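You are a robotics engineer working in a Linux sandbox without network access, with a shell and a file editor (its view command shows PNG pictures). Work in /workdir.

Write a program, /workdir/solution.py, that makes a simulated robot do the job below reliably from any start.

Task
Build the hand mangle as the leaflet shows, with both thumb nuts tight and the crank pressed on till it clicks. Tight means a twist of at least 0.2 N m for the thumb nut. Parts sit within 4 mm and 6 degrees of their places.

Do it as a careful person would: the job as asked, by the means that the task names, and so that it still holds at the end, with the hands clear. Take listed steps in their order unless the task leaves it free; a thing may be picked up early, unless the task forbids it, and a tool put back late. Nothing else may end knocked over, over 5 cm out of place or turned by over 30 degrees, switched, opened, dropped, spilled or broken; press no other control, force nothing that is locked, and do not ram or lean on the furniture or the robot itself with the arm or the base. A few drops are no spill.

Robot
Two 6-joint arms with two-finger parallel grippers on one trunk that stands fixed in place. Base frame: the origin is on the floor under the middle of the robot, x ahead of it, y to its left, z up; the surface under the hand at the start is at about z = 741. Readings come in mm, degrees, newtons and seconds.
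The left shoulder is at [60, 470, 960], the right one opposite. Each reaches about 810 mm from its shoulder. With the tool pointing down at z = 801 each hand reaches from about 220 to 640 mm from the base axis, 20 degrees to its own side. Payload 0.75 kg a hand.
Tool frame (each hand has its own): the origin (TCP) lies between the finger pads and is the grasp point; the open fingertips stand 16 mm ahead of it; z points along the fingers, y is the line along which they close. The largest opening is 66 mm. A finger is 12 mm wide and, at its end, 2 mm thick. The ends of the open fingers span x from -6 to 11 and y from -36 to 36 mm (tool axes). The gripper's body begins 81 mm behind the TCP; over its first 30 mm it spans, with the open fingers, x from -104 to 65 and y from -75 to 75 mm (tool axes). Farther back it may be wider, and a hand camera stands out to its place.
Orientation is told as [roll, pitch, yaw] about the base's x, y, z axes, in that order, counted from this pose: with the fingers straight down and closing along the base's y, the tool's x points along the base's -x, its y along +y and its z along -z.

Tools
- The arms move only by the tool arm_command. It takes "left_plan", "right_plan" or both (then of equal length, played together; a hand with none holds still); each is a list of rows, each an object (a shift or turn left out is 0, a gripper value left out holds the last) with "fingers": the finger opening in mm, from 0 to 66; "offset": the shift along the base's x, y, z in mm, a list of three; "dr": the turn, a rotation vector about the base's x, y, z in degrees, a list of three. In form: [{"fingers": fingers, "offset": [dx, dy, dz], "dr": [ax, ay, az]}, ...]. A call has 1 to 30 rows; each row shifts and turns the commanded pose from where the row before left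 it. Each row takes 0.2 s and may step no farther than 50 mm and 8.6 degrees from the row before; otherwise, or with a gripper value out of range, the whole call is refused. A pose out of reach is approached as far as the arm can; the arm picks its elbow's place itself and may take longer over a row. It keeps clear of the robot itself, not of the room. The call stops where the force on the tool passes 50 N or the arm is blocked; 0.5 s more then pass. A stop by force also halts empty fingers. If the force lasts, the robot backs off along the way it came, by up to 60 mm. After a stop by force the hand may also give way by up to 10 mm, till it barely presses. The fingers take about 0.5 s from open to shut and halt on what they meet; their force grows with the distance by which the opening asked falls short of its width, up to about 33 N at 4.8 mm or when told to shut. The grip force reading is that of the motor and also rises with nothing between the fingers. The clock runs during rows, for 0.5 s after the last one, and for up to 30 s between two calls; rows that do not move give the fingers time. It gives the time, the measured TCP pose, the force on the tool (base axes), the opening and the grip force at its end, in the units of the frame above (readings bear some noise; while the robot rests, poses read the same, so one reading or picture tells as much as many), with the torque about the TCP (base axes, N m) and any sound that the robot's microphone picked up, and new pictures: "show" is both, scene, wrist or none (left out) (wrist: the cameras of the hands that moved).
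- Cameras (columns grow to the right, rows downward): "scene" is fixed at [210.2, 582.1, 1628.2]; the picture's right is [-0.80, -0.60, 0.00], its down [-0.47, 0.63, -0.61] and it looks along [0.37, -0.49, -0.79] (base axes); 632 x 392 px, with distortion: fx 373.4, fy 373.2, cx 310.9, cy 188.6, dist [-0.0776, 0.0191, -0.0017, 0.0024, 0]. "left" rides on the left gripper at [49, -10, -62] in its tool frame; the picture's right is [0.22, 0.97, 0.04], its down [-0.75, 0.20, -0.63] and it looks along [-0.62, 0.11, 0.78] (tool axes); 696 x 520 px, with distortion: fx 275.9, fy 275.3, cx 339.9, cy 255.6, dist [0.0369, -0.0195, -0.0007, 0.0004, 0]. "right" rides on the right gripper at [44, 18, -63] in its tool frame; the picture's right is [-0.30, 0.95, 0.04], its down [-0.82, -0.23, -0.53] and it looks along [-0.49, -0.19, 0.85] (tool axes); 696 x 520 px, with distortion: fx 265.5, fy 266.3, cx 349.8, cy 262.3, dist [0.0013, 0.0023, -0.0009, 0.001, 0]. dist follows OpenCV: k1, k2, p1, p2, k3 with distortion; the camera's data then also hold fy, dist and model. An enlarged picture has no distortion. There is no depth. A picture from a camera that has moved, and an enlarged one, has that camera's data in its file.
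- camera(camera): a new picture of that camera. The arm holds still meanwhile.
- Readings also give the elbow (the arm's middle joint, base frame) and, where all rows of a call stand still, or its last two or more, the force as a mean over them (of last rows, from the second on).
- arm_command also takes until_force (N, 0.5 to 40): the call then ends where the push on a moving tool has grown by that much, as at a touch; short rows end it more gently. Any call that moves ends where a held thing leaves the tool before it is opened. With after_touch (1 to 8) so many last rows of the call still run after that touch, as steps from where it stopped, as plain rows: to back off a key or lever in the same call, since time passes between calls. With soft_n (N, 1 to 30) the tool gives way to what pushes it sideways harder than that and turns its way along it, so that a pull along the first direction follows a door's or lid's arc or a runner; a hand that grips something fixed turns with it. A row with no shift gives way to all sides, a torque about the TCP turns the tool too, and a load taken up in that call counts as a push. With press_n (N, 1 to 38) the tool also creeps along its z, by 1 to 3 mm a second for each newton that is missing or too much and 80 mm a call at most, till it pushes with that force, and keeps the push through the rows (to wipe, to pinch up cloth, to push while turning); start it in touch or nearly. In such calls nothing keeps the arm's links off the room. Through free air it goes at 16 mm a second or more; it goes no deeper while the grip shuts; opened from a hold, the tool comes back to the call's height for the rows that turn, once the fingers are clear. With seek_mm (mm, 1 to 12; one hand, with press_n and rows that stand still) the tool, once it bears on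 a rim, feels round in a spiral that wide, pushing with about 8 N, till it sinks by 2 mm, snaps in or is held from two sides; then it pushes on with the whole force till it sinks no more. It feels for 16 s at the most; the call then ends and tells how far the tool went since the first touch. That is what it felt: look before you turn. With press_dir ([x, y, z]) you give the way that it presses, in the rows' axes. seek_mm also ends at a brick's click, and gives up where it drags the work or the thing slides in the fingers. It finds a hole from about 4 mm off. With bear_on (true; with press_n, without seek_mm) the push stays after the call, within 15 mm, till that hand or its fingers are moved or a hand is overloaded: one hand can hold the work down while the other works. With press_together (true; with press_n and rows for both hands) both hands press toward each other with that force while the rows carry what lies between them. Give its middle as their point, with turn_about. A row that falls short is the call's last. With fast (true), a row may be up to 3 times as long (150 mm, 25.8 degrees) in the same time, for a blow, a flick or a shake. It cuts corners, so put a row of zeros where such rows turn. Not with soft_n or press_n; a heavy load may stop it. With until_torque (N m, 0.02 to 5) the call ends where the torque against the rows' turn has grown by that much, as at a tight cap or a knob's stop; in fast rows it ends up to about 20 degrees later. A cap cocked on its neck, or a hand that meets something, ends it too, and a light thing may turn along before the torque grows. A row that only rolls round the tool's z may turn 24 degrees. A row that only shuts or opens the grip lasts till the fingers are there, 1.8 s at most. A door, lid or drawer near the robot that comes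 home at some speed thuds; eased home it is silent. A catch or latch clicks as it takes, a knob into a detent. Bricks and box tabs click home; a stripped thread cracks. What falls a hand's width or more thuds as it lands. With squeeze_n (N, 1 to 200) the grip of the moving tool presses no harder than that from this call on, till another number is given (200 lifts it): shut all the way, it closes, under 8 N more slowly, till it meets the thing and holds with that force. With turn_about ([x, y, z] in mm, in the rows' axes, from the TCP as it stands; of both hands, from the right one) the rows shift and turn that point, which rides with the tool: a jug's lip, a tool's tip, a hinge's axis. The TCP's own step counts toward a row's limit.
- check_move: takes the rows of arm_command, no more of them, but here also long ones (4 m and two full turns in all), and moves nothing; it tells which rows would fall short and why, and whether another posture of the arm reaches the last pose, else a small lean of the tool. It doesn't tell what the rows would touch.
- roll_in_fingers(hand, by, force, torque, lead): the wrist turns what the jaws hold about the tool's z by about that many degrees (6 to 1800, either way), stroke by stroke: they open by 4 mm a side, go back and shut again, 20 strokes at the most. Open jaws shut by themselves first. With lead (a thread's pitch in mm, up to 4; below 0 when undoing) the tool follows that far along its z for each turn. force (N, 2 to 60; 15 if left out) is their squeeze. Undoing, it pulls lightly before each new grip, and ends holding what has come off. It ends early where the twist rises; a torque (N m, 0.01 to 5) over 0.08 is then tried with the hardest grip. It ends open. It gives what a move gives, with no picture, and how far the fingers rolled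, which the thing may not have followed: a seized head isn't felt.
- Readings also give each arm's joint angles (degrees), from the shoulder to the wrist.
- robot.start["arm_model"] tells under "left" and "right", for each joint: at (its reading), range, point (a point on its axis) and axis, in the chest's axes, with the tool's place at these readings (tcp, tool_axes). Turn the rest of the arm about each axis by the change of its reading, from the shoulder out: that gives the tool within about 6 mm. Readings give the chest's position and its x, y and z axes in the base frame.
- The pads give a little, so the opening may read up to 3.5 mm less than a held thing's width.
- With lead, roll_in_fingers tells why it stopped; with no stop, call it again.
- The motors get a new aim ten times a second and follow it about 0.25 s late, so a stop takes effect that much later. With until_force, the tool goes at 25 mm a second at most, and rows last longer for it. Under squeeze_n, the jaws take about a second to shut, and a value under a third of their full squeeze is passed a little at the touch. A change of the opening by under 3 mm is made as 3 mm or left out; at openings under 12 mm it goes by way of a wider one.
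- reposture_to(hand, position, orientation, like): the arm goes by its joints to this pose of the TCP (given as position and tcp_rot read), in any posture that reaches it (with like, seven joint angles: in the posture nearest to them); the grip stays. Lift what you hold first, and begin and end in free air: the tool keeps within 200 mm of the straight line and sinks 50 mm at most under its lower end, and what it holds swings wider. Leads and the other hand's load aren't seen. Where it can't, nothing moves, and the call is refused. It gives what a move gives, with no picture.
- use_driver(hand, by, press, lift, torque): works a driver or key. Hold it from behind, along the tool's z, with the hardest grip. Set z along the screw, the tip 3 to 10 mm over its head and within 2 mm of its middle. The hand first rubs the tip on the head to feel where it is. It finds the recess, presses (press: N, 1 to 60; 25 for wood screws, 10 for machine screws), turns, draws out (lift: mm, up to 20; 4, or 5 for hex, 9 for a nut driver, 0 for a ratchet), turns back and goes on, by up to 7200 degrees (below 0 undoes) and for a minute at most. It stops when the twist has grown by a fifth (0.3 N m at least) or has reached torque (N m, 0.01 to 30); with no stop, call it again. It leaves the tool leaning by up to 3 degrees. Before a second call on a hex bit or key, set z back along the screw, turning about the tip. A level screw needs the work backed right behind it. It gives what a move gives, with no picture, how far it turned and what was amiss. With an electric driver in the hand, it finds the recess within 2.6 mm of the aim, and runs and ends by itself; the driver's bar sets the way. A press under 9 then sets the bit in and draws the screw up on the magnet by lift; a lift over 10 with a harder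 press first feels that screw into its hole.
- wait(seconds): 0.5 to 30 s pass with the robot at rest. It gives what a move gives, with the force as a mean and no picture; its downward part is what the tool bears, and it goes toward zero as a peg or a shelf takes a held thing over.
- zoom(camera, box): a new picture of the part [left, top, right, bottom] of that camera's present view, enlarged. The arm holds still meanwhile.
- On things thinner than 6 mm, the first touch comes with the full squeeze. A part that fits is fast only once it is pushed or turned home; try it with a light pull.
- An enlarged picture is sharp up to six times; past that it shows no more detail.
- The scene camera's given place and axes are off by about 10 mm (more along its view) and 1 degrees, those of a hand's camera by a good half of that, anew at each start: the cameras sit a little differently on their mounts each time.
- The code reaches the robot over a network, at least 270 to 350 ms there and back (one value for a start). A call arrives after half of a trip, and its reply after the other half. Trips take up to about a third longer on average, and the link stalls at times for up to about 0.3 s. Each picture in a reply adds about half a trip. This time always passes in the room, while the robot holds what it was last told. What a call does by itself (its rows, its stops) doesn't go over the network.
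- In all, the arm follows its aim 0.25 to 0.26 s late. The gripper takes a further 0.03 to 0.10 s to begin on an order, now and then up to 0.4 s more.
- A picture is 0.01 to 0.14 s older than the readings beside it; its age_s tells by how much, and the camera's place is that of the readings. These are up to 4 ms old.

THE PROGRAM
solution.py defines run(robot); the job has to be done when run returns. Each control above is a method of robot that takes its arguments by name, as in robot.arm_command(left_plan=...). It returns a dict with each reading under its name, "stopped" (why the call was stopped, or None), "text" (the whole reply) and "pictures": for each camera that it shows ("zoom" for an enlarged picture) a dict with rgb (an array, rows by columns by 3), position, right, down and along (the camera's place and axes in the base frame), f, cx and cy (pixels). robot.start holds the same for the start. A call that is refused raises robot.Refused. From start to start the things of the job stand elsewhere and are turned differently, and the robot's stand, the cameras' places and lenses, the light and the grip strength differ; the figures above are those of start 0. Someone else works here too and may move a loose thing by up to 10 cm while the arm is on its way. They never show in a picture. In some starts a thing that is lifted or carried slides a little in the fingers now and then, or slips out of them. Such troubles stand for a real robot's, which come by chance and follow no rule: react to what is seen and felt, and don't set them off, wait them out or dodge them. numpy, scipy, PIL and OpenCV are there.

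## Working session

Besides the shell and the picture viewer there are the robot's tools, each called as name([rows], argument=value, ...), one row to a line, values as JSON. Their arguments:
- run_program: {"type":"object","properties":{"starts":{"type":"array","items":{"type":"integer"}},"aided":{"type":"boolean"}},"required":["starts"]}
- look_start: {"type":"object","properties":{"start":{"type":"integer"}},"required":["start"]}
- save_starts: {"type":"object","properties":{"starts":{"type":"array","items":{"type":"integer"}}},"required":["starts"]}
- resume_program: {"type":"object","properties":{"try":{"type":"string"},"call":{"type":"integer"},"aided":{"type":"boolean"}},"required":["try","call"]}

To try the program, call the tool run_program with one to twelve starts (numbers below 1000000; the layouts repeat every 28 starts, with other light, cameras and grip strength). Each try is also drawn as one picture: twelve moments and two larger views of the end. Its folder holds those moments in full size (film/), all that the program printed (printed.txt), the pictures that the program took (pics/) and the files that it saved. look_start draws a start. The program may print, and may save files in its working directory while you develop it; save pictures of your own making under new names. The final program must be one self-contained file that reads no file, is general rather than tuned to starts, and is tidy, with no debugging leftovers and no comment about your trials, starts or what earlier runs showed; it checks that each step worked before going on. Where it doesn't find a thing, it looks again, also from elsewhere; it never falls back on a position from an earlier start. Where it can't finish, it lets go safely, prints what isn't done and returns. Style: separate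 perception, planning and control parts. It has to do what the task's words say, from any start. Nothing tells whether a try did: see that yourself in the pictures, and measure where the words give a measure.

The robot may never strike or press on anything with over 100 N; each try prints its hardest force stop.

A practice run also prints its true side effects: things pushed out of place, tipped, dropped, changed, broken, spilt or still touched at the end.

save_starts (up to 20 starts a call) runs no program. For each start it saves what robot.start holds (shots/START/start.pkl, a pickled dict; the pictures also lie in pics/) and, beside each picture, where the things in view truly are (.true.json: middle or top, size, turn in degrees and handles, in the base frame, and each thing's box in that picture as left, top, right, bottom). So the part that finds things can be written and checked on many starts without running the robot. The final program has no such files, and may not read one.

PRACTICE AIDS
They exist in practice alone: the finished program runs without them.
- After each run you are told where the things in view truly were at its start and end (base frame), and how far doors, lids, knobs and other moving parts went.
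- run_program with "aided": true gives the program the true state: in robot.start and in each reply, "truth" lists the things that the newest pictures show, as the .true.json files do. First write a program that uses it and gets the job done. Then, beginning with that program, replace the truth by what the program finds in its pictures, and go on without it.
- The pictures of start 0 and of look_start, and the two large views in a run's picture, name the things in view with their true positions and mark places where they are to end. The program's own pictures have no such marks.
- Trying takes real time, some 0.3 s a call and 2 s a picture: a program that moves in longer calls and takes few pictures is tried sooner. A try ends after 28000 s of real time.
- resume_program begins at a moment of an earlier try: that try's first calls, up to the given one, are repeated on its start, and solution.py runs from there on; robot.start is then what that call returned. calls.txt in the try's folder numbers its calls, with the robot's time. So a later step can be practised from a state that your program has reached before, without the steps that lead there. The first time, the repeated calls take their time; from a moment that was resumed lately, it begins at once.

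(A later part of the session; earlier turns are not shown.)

```bash
cd /workdir; wc -l src/*.py dev/*.py; cat src/a_geom.py src/b1_robot.py
```

```text
   249 src/a_geom.py
   132 src/b1_robot.py
   262 src/b2_parts.py
   257 src/c_vision.py
   111 src/d_estimate.py
    96 src/e2_hand.py
   175 src/e3_scene.py
   108 src/e_detect.py
   145 src/f1_plan.py
   168 src/f2_plan.py
    62 src/f3_route.py
    81 src/g1_servo.py
    36 dev/armfit.py
    14 dev/armlib.py
    30 dev/ba0.py
    12 dev/cal0.py
    13 dev/cal1.py
    56 dev/cal2.py
    23 dev/crank.py
     8 dev/d3.py
    11 dev/det0.py
    34 dev/det1.py
    10 dev/det2.py
    12 dev/det3.py
     9 dev/ed.py
    24 dev/fe0.py
    28 dev/fing0.py
    26 dev/fit2.py
    37 dev/fitbase.py
    66 dev/fitparts.py
    10 dev/fm0.py
    31 dev/fm1.py
    40 dev/fm2.py
    26 dev/fx0.py
    15 dev/fx1.py
    35 dev/fx2.py
    18 dev/hand.py
    25 dev/hand2.py
    21 dev/hand3.py
    15 dev/jit.py
    16 dev/kp.py
    22 dev/lag.py
    12 dev/layouts.py
    66 dev/lib.py
   134 dev/mini.py
    42 dev/pick_survey.py
    34 dev/pl0.py
    25 dev/plot.py
     3 dev/retable.py
    28 dev/run_survey.py
    27 dev/servo_t.py
    21 dev/servo_t2.py
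    25 dev/servo_t3.py
    23 dev/servo_t4.py
    33 dev/servo_t5.py
     6 dev/show.py
    26 dev/st.py
     8 dev/st2.py
    15 dev/stitch.py
    39 dev/sv.py
     9 dev/t1.py
    22 dev/t2.py
     7 dev/t3.py
     7 dev/t4.py
    18 dev/top.py
     5 dev/tops.py
    16 dev/v1.py
  3220 total
import itertools
from dataclasses import dataclass, field
from functools import cached_property, lru_cache

import cv2
import numpy as np
from scipy.linalg import block_diag
from scipy.spatial import ConvexHull
from scipy.spatial.transform import Rotation


class Trouble(Exception):
    """A step didn't work as planned."""


# =============================================================================
# Geometry (mm and radians; a pose is a 4 x 4 matrix)
# =============================================================================

DEG = np.pi / 180
X, Y, Z = np.eye(3)
norm = np.linalg.norm


def unit(v):
    v = np.asarray(v, float)
    return v / np.maximum(norm(v, axis=-1, keepdims=True), 1e-12)


def wrap(angle, period=2 * np.pi):
    return (angle + period / 2) % period - period / 2


def pose(position=(0, 0, 0), rotation=None):
    T = np.eye(4)
    T[:3, 3] = position
    if rotation is not None:
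        T[:3, :3] = rotation
    return T


def shift(x=0.0, y=0.0, z=0.0):
    return pose((x, y, z))


def rotation_matrix(vector):
    return cv2.Rodrigues(np.asarray(vector, float))[0]


def rotation_vector(matrix):
    return Rotation.from_matrix(matrix[:3, :3]).as_rotvec()


def turn(axis, angle, about=(0, 0, 0)):
    R = rotation_matrix(np.asarray(axis) * angle)
    return pose(about - R @ about, R)


def inverse(T):
    return pose(-T[:3, :3].T @ T[:3, 3], T[:3, :3].T)


def apply(T, points):
    return np.asarray(points, float) @ T[:3, :3].T + T[:3, 3]


def upright(x, y, z, yaw=0.0):
    return shift(x, y, z) @ turn(Z, yaw)


def yaw_of(T):
    return np.arctan2(T[1, 0] - T[0, 1], T[0, 0] + T[1, 1])


def angle_between(a, b):
    return np.arccos(np.clip(unit(a) @ unit(b), -1, 1))


def moved(T, twist, pivot):
    """T after a shift twist[:3] and a turn twist[3:] about the pivot."""
    R = rotation_matrix(twist[3:])
    return pose(pivot - R @ pivot + twist[:3], R) @ T


def twist_between(A, B, pivot):
    """The twist about the pivot that moves pose A to pose B."""
    D = B @ inverse(A)
    return np.r_[apply(D, pivot) - pivot, rotation_vector(D)]


def blend(A, B, share):
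    return moved(A, share * twist_between(A, B, A[:3, 3]), A[:3, 3])


def across(axis):
    """Two unit vectors at right angles to the axis and to each other."""
    u = unit(np.cross(axis, X if abs(axis[0]) < 0.7 else Y))
    return u, np.cross(axis, u)


def corners(low, high):
    return np.array(list(itertools.product(*zip(low, high))), float)


class Solid:
    """A convex body, kept as its vertices and its bounding planes."""

    def __init__(self, vertices, planes=None):
        self.vertices = np.asarray(vertices, float)
        if planes is None:
            planes = np.unique(ConvexHull(self.vertices).equations.round(5), axis=0)
        self.planes = planes

    def placed(self, T):
        normals = self.planes[:, :3] @ T[:3, :3].T
        return Solid(apply(T, self.vertices), np.c_[normals, self.planes[:, 3] - normals @ T[:3, 3]])

    @cached_property
    def ball(self):
        """The centre and radius of a ball round it."""
        centre = self.vertices.mean(0)
        return centre, norm(self.vertices - centre, axis=1).max()

    @cached_property
    def box(self):
        return self.vertices.min(0), self.vertices.max(0)

    def distance(self, points):
        """A lower bound of each point's distance; below zero inside."""
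        return (points @ self.planes[:, :3].T + self.planes[:, 3]).max(-1)

    def hides(self, points, eye, margin):
        """Which points lie behind the body, grown by the margin, as seen from the eye."""
        start = points @ self.planes[:, :3].T + self.planes[:, 3] - margin
        slope = (eye - points) @ self.planes[:, :3].T
        crossing = -start / np.where(np.abs(slope) < 1e-9, 1e-9, slope)
        enter = np.where(slope < 0, crossing, 0).max(1)
        leave = np.where(slope >= 0, crossing, 1).min(1)
        return np.maximum(enter, 0) < np.minimum(leave, 1)


class Shape:
    """A thing's convex bodies, and the edges that a picture of it shows."""

    SPACING = 0.8

    def __init__(self):
        self.solids, self.lines, self.rounds = [], [], []

    def path(self, points, weight=1.0, closed=False):
        points = np.asarray(points, float)
        if closed:
            points = np.r_[points, points[:1]]
            self.lines.append((a, b, weight))
        return self

    def rectangle(self, centre, half_x, half_y, weight=1.0):
        steps = [(-half_x, -half_y, 0), (half_x, -half_y, 0), (half_x, half_y, 0), (-half_x, half_y, 0)]
        return self.path(np.add(centre, steps), weight, closed=True)

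    def circle(self, centre, axis, radius, weight=1.0):
        u, v = across(axis)
        angles = np.arange(32)[:, None] * np.pi / 16
        return self.path(centre + radius * (np.cos(angles) * u + np.sin(angles) * v), weight, closed=True)

    def body(self, vertices):
        self.solids.append(Solid(vertices))
        return self

    def block(self, low, high):
        return self.body(corners(low, high))

    def box(self, low, high, top=1.0, sides=1.0, foot=1.0):
        middle, half = np.add(low, high) / 2, np.subtract(high, low) / 2
        self.rectangle(middle + half * Z, half[0], half[1], top)
        self.rectangle(middle - half * Z, half[0], half[1], foot)
        for x, y in itertools.product(*zip(low[:2], high[:2])):
            self.path([(x, y, low[2]), (x, y, high[2])], sides)
        return self.block(low, high)

    def rod(self, a, b, radius, end_radius=None, sides=1.0, ends=(1.0, 1.0), solid=True):
        a, b = np.asarray(a, float), np.asarray(b, float)
        radii = (radius, radius if end_radius is None else end_radius)
        axis = unit(b - a)
        self.rounds.append((a, b, *radii, sides))
        for centre, r, weight in zip((a, b), radii, ends):
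            self.circle(centre, axis, r, weight)
        if solid:
            u, v = across(axis)
            angles = np.arange(12)[:, None] * np.pi / 6
            rim = np.cos(angles) * u + np.sin(angles) * v
            self.body(np.r_[a + radii[0] * rim, b + radii[1] * rim])
        return self

    @classmethod
    def _sample(cls, lines):
        rows = [np.zeros((0, 7))]
        for a, b, weight in lines:
            if weight > 0:
                n = max(1, round(norm(b - a) / cls.SPACING))
                share = (np.arange(n)[:, None] + 0.5) / n
                rows.append(np.c_[a + share * (b - a), np.tile(np.r_[unit(b - a), weight], (n, 1))])
        return np.concatenate(rows)

    @cached_property
    def _fixed_samples(self):
        return self._sample(self.lines)

    @cached_property
    def vertices(self):
        return np.concatenate([solid.vertices for solid in self.solids])

    @cached_property
    def middle(self):
        return (self.vertices.min(0) + self.vertices.max(0)) / 2

    @cached_property
    def radius(self):
        return norm(self.vertices - self.middle, axis=1).max()

    @cached_property
    def core(self):
        """Points spread through the first two bodies."""
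        rng = np.random.default_rng(0)
        return np.concatenate([rng.dirichlet(np.full(len(s.vertices), 2.5 / len(s.vertices)), count) @ s.vertices
                               for s, count in zip(self.solids, (30, 15))])

    @cached_property
    def skin(self):
        """Points along its edges and outlines."""
        points = np.concatenate([self.edges(1e4 * axis)[:, :3] for axis in (X, Y, Z)])
        return points[np.unique(np.rint(points / 9), axis=0, return_index=True)[1]]

    def edges(self, eye):
        """Rows of point, direction and weight, with the outlines of round bodies as seen from the eye."""
        outlines = []
        for a, b, radius_a, radius_b, weight in self.rounds:
            axis = unit(b - a)
            toward = eye - a - (eye - a) @ axis * axis
            cosine = (radius_a + (radius_b - radius_a) * ((eye - a) @ axis) / norm(b - a)) / max(norm(toward), 1e-6)
            if abs(cosine) < 0.95:
                for side in (-1, 1):
                    out = cosine * unit(toward) + side * np.sqrt(1 - cosine ** 2) * np.cross(axis, unit(toward))
                    outlines.append((a + radius_a * out, b + radius_b * out, weight))
        return np.r_[self._fixed_samples, self._sample(outlines)]

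    def placed(self, T):
        return [solid.placed(T) for solid in self.solids]
# =============================================================================
# Model of the robot
# =============================================================================

DOWNWARD = np.diag([-1.0, 1.0, -1.0])
WIDEST = 66.0
FINGERTIP = 16.0
PAD_MIDDLE = 3.0
STAND = [Solid(corners((-200, -700, 765), (183, 700, 835)))] + [Solid(corners((0, y - 65, 835), (125, y + 65, 1020))) for y in (-470, 470)]


def spins(axis, angles):
    """Rotation matrices about the axis numbered 0, 1 or 2, for an array of angles."""
    i, j = (axis + 1) % 3, (axis + 2) % 3
    R = np.zeros(np.shape(angles) + (3, 3))
    R[..., axis, axis] = 1
    R[..., i, i] = R[..., j, j] = np.cos(angles)
    R[..., j, i] = np.sin(angles)
    R[..., i, j] = -R[..., j, i]
    return R


class Linkage:
    """An arm's kinematics, with the elbow up and the wrist bent one way; all methods take arrays of postures."""

    UPPER_ARM = np.array([59.5, 0.0, 300.0])
    FOREARM = 300.0
    HAND = 199.75
    LOW = np.array([-130, -95, 21, -165, 9, -168]) * DEG
    HIGH = np.array([130, 68, 160, 165, 121, 168]) * DEG
    SPARE = np.array([5, 4, 11, 8, 7, 7]) * DEG

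    def __init__(self, shoulder):
        self.shoulder = np.asarray(shoulder, float)

    def chain(self, q):
        """The joints' axes, a point on each axis, and the tool's pose."""
        waist = spins(2, q[..., 0])
        elbow = self.shoulder + waist @ spins(1, q[..., 1]) @ self.UPPER_ARM
        forearm = waist @ spins(1, q[..., 1] + q[..., 2]) @ spins(2, q[..., 3])
        wrist = elbow + self.FOREARM * forearm[..., 2]
        tool = np.zeros(q.shape[:-1] + (4, 4))
        tool[..., :3, :3] = forearm @ spins(1, q[..., 4]) @ spins(2, q[..., 5])
        tool[..., :3, 3] = wrist + self.HAND * tool[..., :3, 2]
        tool[..., 3, 3] = 1
        shoulder = np.broadcast_to(self.shoulder, elbow.shape)
        axes = [waist[..., 2], waist[..., 1], waist[..., 1], forearm[..., 2], forearm[..., 1], tool[..., :3, 2]]
        return np.stack(axes, -2), np.stack([shoulder, shoulder, elbow, wrist, wrist, wrist], -2), tool

    def tool(self, q):
        return self.chain(q)[2]

    def jacobian(self, q, pivot):
        axes, points, _ = self.chain(q)
        return np.c_[np.cross(axes, pivot - points), axes].T

    def joints(self, tool):
        """The posture for a tool pose; out of reach the elbow comes out straight, which is beyond its limit."""
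        wrist = tool[..., :3, 3] - self.HAND * tool[..., :3, 2] - self.shoulder
        upper, crook = norm(self.UPPER_ARM), np.arctan2(self.UPPER_ARM[0], self.UPPER_ARM[2])
        cosine = ((wrist ** 2).sum(-1) - upper ** 2 - self.FOREARM ** 2) / (2 * upper * self.FOREARM)
        bend = np.arccos(np.clip(cosine, -1, 1))
        waist = np.arctan2(wrist[..., 1], wrist[..., 0])
        lean = (np.arctan2(norm(wrist[..., :2], axis=-1), wrist[..., 2])
                - np.arctan2(self.FOREARM * np.sin(bend), upper + self.FOREARM * np.cos(bend)))
        R = spins(1, -lean - bend) @ spins(2, -waist) @ tool[..., :3, :3]
        return np.stack([waist, lean - crook, bend + crook, np.arctan2(R[..., 1, 2], R[..., 0, 2]),
                         np.arccos(np.clip(R[..., 2, 2], -1, 1)), np.arctan2(R[..., 2, 1], -R[..., 2, 0])], -1)

    @classmethod
    def slack(cls, q):
        """Above 0 a posture can be taken; above 1 it leaves room for corrections."""
        return (np.minimum(q - cls.LOW, cls.HIGH - q) / cls.SPARE).min(-1)


class Gripper:
    """The hand's bulk in its tool frame: balls for clearance, solids for what it hides from a camera."""

    def __init__(self, camera):
        self.lens = camera[:3, 3]
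        eye = self.lens - 9 * camera[:3, 2]
        body = [(*eye, 17), (eye[0] + 2, 0.7 * eye[1], -88, 14), (35, 0.3 * eye[1], -95, 15)]
        body += [(x, y, -93, 15) for y in np.arange(-63, 64, 18) for x in np.array([-1, 1]) * (19 - abs(y) / 4.2)]
        body += [(x, y, -118, 22) for x in (-40, -65, -90) for y in (-8, 8)]
        body += [(0, 0, z, 34) for z in range(-125, -216, -30)]
        self.body = np.array(body, float)
        finger = []
        for depth in (1.2, 4.5, 8.5, 13, 19, 26, 35, 46, 59, 73, 87):
            low, high, inner, outer = self._section(depth)
            radius = (outer - inner) / 2
            count = int(np.ceil((high - low - 2 * radius) / max(1.3 * radius, 3.5))) + 1
            finger += [(x, inner + radius, FINGERTIP - depth, radius)
                       for x in np.linspace(low + 0.8 * radius, high - 0.8 * radius, count)]
        self.finger = np.array(finger)

    @staticmethod
    def _section(depth):
        """A finger's extent in x, and its inner and outer face, at some depth behind its tip."""
        depth = min(depth, 70)
        return -2.5 - 0.31 * depth, 9 + 0.33 * depth, 0.05 * depth, 2.2 + 0.36 * depth

    def balls(self, opening):
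        """Rows of centre and radius; the fingers' come first."""
        finger = self.finger + (0, opening / 2, 0, 0)
        return np.r_[finger, finger * (1, -1, 1, 1), self.body]

    def fingers(self, opening, margin):
        solids = []
        for side in (-1, 1):
            points = []
            for depth in (-margin, 70, 97):
                low, high, inner, outer = self._section(depth)
                points += [(x, side * (y + opening / 2), FINGERTIP - depth)
                           for x in (low - margin, high + margin) for y in (inner - margin / 2, outer + margin)]
            solids.append(Solid(points))
        return solids

    @staticmethod
    def outline(opening):
        """The edges of the fingers that the hand's camera sees against the room."""
        edge = np.array([(12.7, 12.4, -24), (7.7, 2.3, 0), (7.7, 0, 0), (-2, 0, 0), (-18.1, 4.4, -45)]) + (0, opening / 2, FINGERTIP)
        return Shape().path(edge).path(edge * (1, -1, 1))

    def solids(self, opening):
        boxes = [((-30, -77, -106), (30, 77, -80)), ((-110, -25, -138), (0, 25, -98)),
                 ((-35, -35, -230), (35, 35, -100)), (self.lens - (12, 18, 36), self.lens + (24, 18, 8))]
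        return self.fingers(opening, 2.0) + [Solid(corners(*box)) for box in boxes]


def leaning(x, y, z, bearing, tilt, roll=0):
    """A tool pose with the fingers tilted from straight down toward a bearing (degrees)."""
    return shift(x, y, z) @ turn(Z, bearing * DEG) @ turn(Y, -tilt * DEG) @ pose(rotation=DOWNWARD) @ turn(Z, roll * DEG)
```

```bash
cd /workdir; cat src/b2_parts.py
```

```text
# =============================================================================
# Model of the mangle
#
# The base's frame has x to the right and y to the back, as seen from the feed
# side, and its origin in the middle of its underside.
# =============================================================================

POST_X, POST_Y, POST_TOP, AXLE_Y = 117.0, 33.0, 209.0, 5.0
BOARD, PEG, GROOVE = 6.0, 14.0, 6.35


def base_shape():
    shape = Shape().block((-149.5, -64.5, 1), (149.5, 64.5, 11.5))
    for side in (-1, 1):
        shape.rod((-146, side * 62.5, 9.5), (146, side * 62.5, 9.5), 2.5, sides=0.6, ends=(0, 0), solid=False)
        shape.rod((side * 147.5, -61, 9.5), (side * 147.5, 61, 9.5), 2.5, sides=0.6, ends=(0, 0), solid=False)
        pedestal, pillar, rib = side * POST_X, side * 55, AXLE_Y + side * 31.5
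        shape.box((pedestal - 16.85, -14.8, 12), (pedestal + 16.85, 52.7, 44))
        shape.rectangle((pedestal, POST_Y, 44), 7.3, 7.3, 2)
        shape.block((pillar - 7.5, -58.3, 12), (pillar + 7.5, -41.7, 84))
        for x, y in itertools.product((pillar - 6, pillar + 6), (-56.8, -43.2)):
            shape.rod((x, y, 14), (x, y, 82), 2, sides=0.5, ends=(0, 0), solid=False)
        shape.rod((pillar, -50, 84), (pillar, -50, 95), 4, ends=(0.5, 0)).circle((pillar, -50, 97), Z, 2.8, 2)
        shape.box((side * 78.5 - 1.5, -14, 12), (side * 78.5 + 1.5, 26, 17), 0.4, 0, 0.4)
        shape.box((-30, rib - 1.5, 12), (30, rib + 1.5, 17), 0.4, 0, 0.4)
    return shape


def pan_shape():
    def rim(half_x, half_y, radius, z):
        return [(sx * (half_x - radius) + radius * np.cos(angle), sy * (half_y - radius) + radius * np.sin(angle), z)
                for k, (sx, sy) in enumerate([(1, 1), (-1, 1), (-1, -1), (1, -1)])
                for angle in (k + np.arange(4) / 3) * np.pi / 2]

    shape = Shape().path(rim(75, 28, 4, 19.5), closed=True).path(rim(73.7, 26.7, 2.7, 19.5), 0.5, closed=True)
    shape.path(rim(74.5, 27.5, 4, 1), closed=True).block((-73, -26, 0), (73, 26, 1.5))
    for side in (-1, 1):
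        shape.block((-72, side * 27 - 0.8, 1), (72, side * 27 + 0.8, 19))
        shape.block((side * 74 - 0.8, -25, 1), (side * 74 + 0.8, 25, 19))
    return shape


def post_shape():
    shape = Shape().box((-7, -7, 1.5), (7, 7, 171.5)).rectangle((0, 0, 0), 5.2, 5.2, 0.5).rectangle((0, 0, 175), 5, 5, 0.5)
    return shape.block((-5.2, -5.2, 0), (5.2, 5.2, 175)).rod((0, 0, 175), (0, 0, 195), 3.7, ends=(0, 1))


def bearing_shape(height, grooves):
    """The origin is under the square hole; grooves names the faces that have one by their heights."""
    shape, groove, radius = Shape(), AXLE_Y - POST_Y, GROOVE
    shape.block((-15, -46, 0), (15, groove - radius, height)).block((-15, groove + radius, 0), (15, 18, height))
    shape.block((-15, -46, radius * (0 in grooves)), (15, 18, height - radius * (height in grooves)))
    for z, inward in ((0, 1), (height, -1)):
        shape.rectangle((0, 0, z), 7.75, 7.75, 2)
        spans = [(-46, groove - radius), (groove + radius, 18)] if z in grooves else [(-46, 18)]
        for near, far in spans:
            shape.rectangle((0, (near + far) / 2, z), 15, (far - near) / 2)
        for x in (-15, 15):
            arc = [(x, groove + radius * np.cos(a), z + inward * radius * np.sin(a)) for a in np.linspace(0, np.pi, 9)]
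            shape.path(arc, z in grooves)
    for x, y in itertools.product((-15, 15), (-46, 18)):
        shape.path([(x, y, 0), (x, y, height)])
    return shape


def roller_shape(right_end):
    shape = Shape().rod((-84.5, 0, 0), (84.5, 0, 0), 22, sides=0.6)
    for side, end in ((-1, 134), (1, right_end)):
        shape.rod((side * 84.5, 0, 0), (side * 100, 0, 0), 9)
        shape.rod((side * 100, 0, 0), (side * (end - 1), 0, 0), 6, sides=1.5, ends=(0.5, 1.5))
    return shape


def spring_shape():
    shape = Shape().rod((0, 0, 1), (0, 0, 27), 14, sides=0.7)
    return shape.circle((0, 0, 27.5), Z, 11.5).circle((0, 0, 0.5), Z, 11.5).block((-1, -1, 0), (1, 1, 28))


def bar_shape():
    shape = Shape().box((-135, -14, 0), (135, 14, 14))
    for x, z in itertools.product((-POST_X, POST_X), (0, 14)):
        shape.rectangle((x, 0, z), 8, 8, 2)
    return shape


def shelf_shape():
    shape = Shape().box((-70, -24, 0), (70, 24, 15))
    for x, z in itertools.product((-55, 55), (0, 15)):
        shape.circle((x, 0, z), Z, 4.85, 2)
    return shape


def washer_shape():
    shape = Shape().rod((0, 0, 0.5), (0, 0, 3.5), 13).block((-1, -1, 0), (1, 1, 4))
    return shape.circle((0, 0, 3.7), Z, 4.7).circle((0, 0, 0.3), Z, 4.7)


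def nut_shape():
    shape = Shape().rod((0, 0, 5), (0, 0, 18), 13.4, ends=(0.7, 1)).rod((0, 0, 0), (0, 0, 5), 9, ends=(0.7, 0))
    return shape.circle((0, 0, 18), Z, 4.1, 1.5).circle((0, 0, 0), Z, 4.1, 1.5)


def crank_shape():
    """The origin is in the mouth of the socket, x runs along the hub, and the arm hangs down."""
    shape = Shape().rod((0, 0, 0), (21.7, 0, 0), 12).box((14.7, -6.6, -65), (21.2, 6.6, -10), top=0)
    shape.rod((21.2, 0, -57.5), (50, 0, -57.5), 7, 9.7, ends=(1, 0))
    return shape.rod((50, 0, -57.5), (66.2, 0, -57.5), 9.7, 7.2, ends=(0, 1))


def left_board_shape():
    return Shape().box((-140, -165, 0), (140, 165, BOARD), sides=0, foot=0.5)


def right_board_shape():
    shape = Shape().box((-130, -165, 0), (130, 165, BOARD), 0.6, 0, 0.3).box((88, 118, BOARD), (102, 142, 20))
    for x in (-100, -35):
        shape.box((x - 16, 114, BOARD), (x + 16, 146, 32))
    for x in (30, 95):
        shape.rod((x, -75, BOARD), (x, -75, PEG), 6, sides=0, ends=(0, 0))
    return shape


def leaflet_shape():
    sheet = [(-210, 0, 0), (210, 0, 0), (210, 128, 271), (-210, 128, 271)]
    return Shape().path(sheet, closed=True).body(sheet + [(-210, 200, 0), (210, 200, 0)])


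def table_shape():
    """The origin is in the middle of the front edge; the second body is the corner that the washing tub takes up."""
    shape = Shape().path([(-598, 500, 0), (-598, 0, 0), (598, 0, 0), (598, 500, 0)])
    return shape.block((-598, 0, -100), (598, 700, 0)).block((-650, 385, 0), (-300, 700, 140))


@dataclass
class Pinch:
    """A way to hold a part: the fingers close along the axis, their tips some depth beyond the point."""
    point: tuple
    axis: np.ndarray
    width: float
    depth: float
    cost: float = 0.0


@dataclass(eq=False)
class Kind:
    """What is known of a kind of thing.

    colour is its brightness, red against green, and blue against green: logarithms, with the base's paint as zero.
    downs are the directions that can point down as it rests, the usual one first.
    likenesses are the turns after which it looks nearly the same, and mark is a piece that tells them apart.
    """
    name: str
    shape: Shape
    colour: tuple = None
    mass: float = 0.0
    downs: tuple = (-Z,)
    symmetries: tuple = (np.eye(4),)
    pinches: tuple = ()
    likenesses: tuple = ()
    mark: Shape = None

    def rest(self, down):
        """The pose in which it rests over the origin."""
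        T = pose(rotation=Rotation.align_vectors([-Z], [unit(down)])[0].as_matrix())
        points = apply(T, self.shape.vertices)
        return shift(*-(points.min(0) + points.max(0))[:2] / 2, -points[:, 2].min()) @ T

    def span(self, down):
        """The turn after which it looks the same, resting that way."""
        return 2 * np.pi / sum(angle_between(S[:3, :3] @ down, down) < 0.01 for S in self.symmetries)

    @cached_property
    def grips(self):
        """A pinch for each family of grips, and the tool's pose in the part's frame by family and symmetry."""
        pinches, poses = [], []
        for pinch, side, angle in itertools.product(self.pinches, (1, -1), np.arange(0, 360, 7.5) * DEG):
            u, v = across(pinch.axis)
            ahead = np.cos(angle) * u + np.sin(angle) * v
            axes = np.c_[np.cross(side * pinch.axis, ahead), side * pinch.axis, ahead]
            grip = pose(pinch.point, axes) @ shift(-PAD_MIDDLE, 0, pinch.depth - FINGERTIP)
            if not poses or np.abs(np.array(poses) - grip).max((2, 3)).min() > 1e-3:
                pinches.append(pinch)
                poses.append(np.array(self.symmetries) @ grip)
        return pinches, np.array(poses)


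def repeats(axis, count, flip=None, height=0.0):
    """The symmetries of a thing that repeats round an axis, and may also be turned over about another at some height."""
    turns = [turn(axis, 2 * np.pi * k / count) for k in range(count)]
    return turns if flip is None else turns + [T @ turn(flip, np.pi, height * Z) for T in turns]


def bearing_kind(name, height, grooves, colour):
    pinches = [Pinch((0, y, height - 10), X, 30, 4, cost) for y, cost in ((-28, 0), (-38, 0.3), (-14, 0.2))]
    pinches += [Pinch((0, -38, height - 7), X, 30, 2, 1), Pinch((0, -14, 10), X, 30, 4, 1), Pinch((0, -14, height / 2), Z, height, 6, 2)]
    likenesses = [turn(axis, np.pi, np.array([0, -14, height / 2])) for axis in ((Z,) if len(grooves) == 2 else (X, Y, Z))]
    mark = Shape()
    for y in (AXLE_Y - POST_Y - GROOVE, AXLE_Y - POST_Y + GROOVE):
        mark.path([(-13, y, grooves[-1]), (13, y, grooves[-1])])
    return Kind(name, bearing_shape(height, grooves), colour, 0.001 * height, (-Z, Z, X, -X, Y, -Y),
                repeats(Z, 1, Y if len(grooves) == 2 else None, height / 2), pinches, likenesses, mark)


TABLE = Kind('table', table_shape())
LEAFLET = Kind('leaflet', leaflet_shape())
LEFT_BOARD = Kind('left board', left_board_shape(), symmetries=repeats(Z, 2))
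RIGHT_BOARD = Kind('right board', right_board_shape())
BOARDS = (RIGHT_BOARD, LEFT_BOARD)
FLOORS = (TABLE, *BOARDS)
FIXTURES = (LEAFLET, *FLOORS)
BASE = Kind('base', base_shape(), (0, 0, 0), pinches=[Pinch((x, y, 33), X, 33.7, 5) for x in (-POST_X, POST_X) for y in (-4, 12)])
FLAT = (BASE, *FIXTURES)
PAN = Kind('drip pan', pan_shape(), (-0.15, 0.29, 0.02), 0.05, (-Z, Z, Y), repeats(Z, 2),
           [Pinch((0, 0, 14), Y, 56, 4), Pinch((74.3, 0, 13), X, 1.4, 6, 2)] +
           [Pinch((x, 27.3, 13), Y, 1.4, 6, 0.5 + abs(x) / 40) for x in (-30, 0, 30)])
POST = Kind('square post', post_shape(), (-0.2, 0.38, -0.14), 0.1, (-Z, X), repeats(Z, 4),
            [Pinch((0, 0, z), X, 14, 8, cost) for z, cost in ((160, 0.5), (130, 0.2), (100, 0))])
BEECH = bearing_kind('beech bearing', 33, (33,), (0.05, 0.46, -0.27))
RED = bearing_kind('red bearing', 44, (0, 44), (-0.55, 1.02, -0.07))
BLACK = bearing_kind('black bearing', 23, (0,), (-0.55, 0.27, 0.08))
LONG_ROLLER = Kind('long axle roller', roller_shape(162), (0.5, 0.28, 0), 0.25, (-Z,), repeats(X, 24),
                   [Pinch((x, 0, 0), Y, 44, 10, abs(x) / 8) for x in (-15, 0, 15)],
                   [turn(Z, np.pi)], Shape().rod((138, 0, 0), (161, 0, 0), 6, ends=(0, 1)))
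SHORT_ROLLER = Kind('short axle roller', roller_shape(134), (0.5, 0.28, 0), 0.25, (-Z,), repeats(X, 24, Z),
                    [Pinch((x, 0, 0), Y, 44, 10, x / 8) for x in (0, 15)])
SPRING = Kind('pressure spring', spring_shape(), (-0.17, 0.3, 0.06), 0.02, (-Z, X), repeats(Z, 24, X, 14),
              [Pinch((0, 0, 14), X, 28, 7)])
BAR = Kind('top bar', bar_shape(), (-0.15, -0.02, -0.01), 0.1, (-Z, Y), repeats(Z, 2, X, 7),
           [Pinch((x, 0, 7), Y, 28, 3, (x / 40) ** 2) for x in (0, 25, 50, 75)])
WASHER = Kind('washer', washer_shape(), (0.3, 0.42, -0.75), 0.01, (-Z,), repeats(Z, 24, X, 2),
              [Pinch((0, 0, 2), X, 26, 1.5)])
NUT = Kind('thumb nut', nut_shape(), (-0.5, 0.27, 0.09), 0.02, (-Z, Z, X), repeats(Z, 24),
           [Pinch((0, 0, 12), X, 27, 5)], [turn(X, np.pi, 9 * Z)], Shape().circle((0, 0, 0), Z, 9))
SHELF = Kind('feed shelf', shelf_shape(), (0.3, 0.41, -0.23), 0.06, (-Z, Y), repeats(Z, 2, X, 7.5),
             [Pinch((x, 0, 8), Y, 48, 2, abs(x) / 40) for x in (-50, -25, 0, 25, 50)])
CRANK = Kind('crank', crank_shape(), (-0.25, 0.05, 0), 0.04, ((-0.03, -1, -0.07), (-0.03, 1, -0.07), (-0.96, 0, -0.27)),
             pinches=[Pinch((18, 0, -28), X, 6.5, 5), Pinch((44, 0, -57.5), Z, 18.5, 4, 3), Pinch((6, 0, 0), Z, 24, 4, 4)])


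@dataclass(eq=False)
class Seat:
    """Where a part goes on the base, and the shift that would take it just clear of there.

    entries are the poses, against its place, in which it can be let go.
    """
    kind: Kind
    place: np.ndarray
    way: np.ndarray
    entries: tuple = (np.eye(4),)


def leaflet_steps():
    """The seats of each step, in the leaflet's order."""
    def pair(kind, z):
        return [Seat(kind, shift(x, POST_Y, z), (POST_TOP - z) * Z) for x in (-POST_X, POST_X)]

    posts = [Seat(POST, shift(x, POST_Y, POST_TOP - 195), (239 - POST_TOP) * Z) for x in (-POST_X, POST_X)]
    shelf = Seat(SHELF, shift(0, -50, 84), 9 * Z, [shift(z=4) @ turn(X, 12 * DEG)])
    crank = Seat(CRANK, shift(149.5, AXLE_Y, 77), 13 * X, [turn(X, angle * DEG) for angle in range(-120, 121, 30)])
    return [[Seat(PAN, shift(0, AXLE_Y, 12), 5 * Z)], posts, pair(BEECH, 44), [Seat(LONG_ROLLER, shift(0, AXLE_Y, 77), 9 * Z)],
            pair(RED, 77), [Seat(SHORT_ROLLER, shift(0, AXLE_Y, 121), 9 * Z)], pair(BLACK, 121), pair(SPRING, 144),
            [Seat(BAR, shift(0, POST_Y, 172), (POST_TOP - 172) * Z)], pair(WASHER, 186), pair(NUT, 190), [crank], [shelf]]
```

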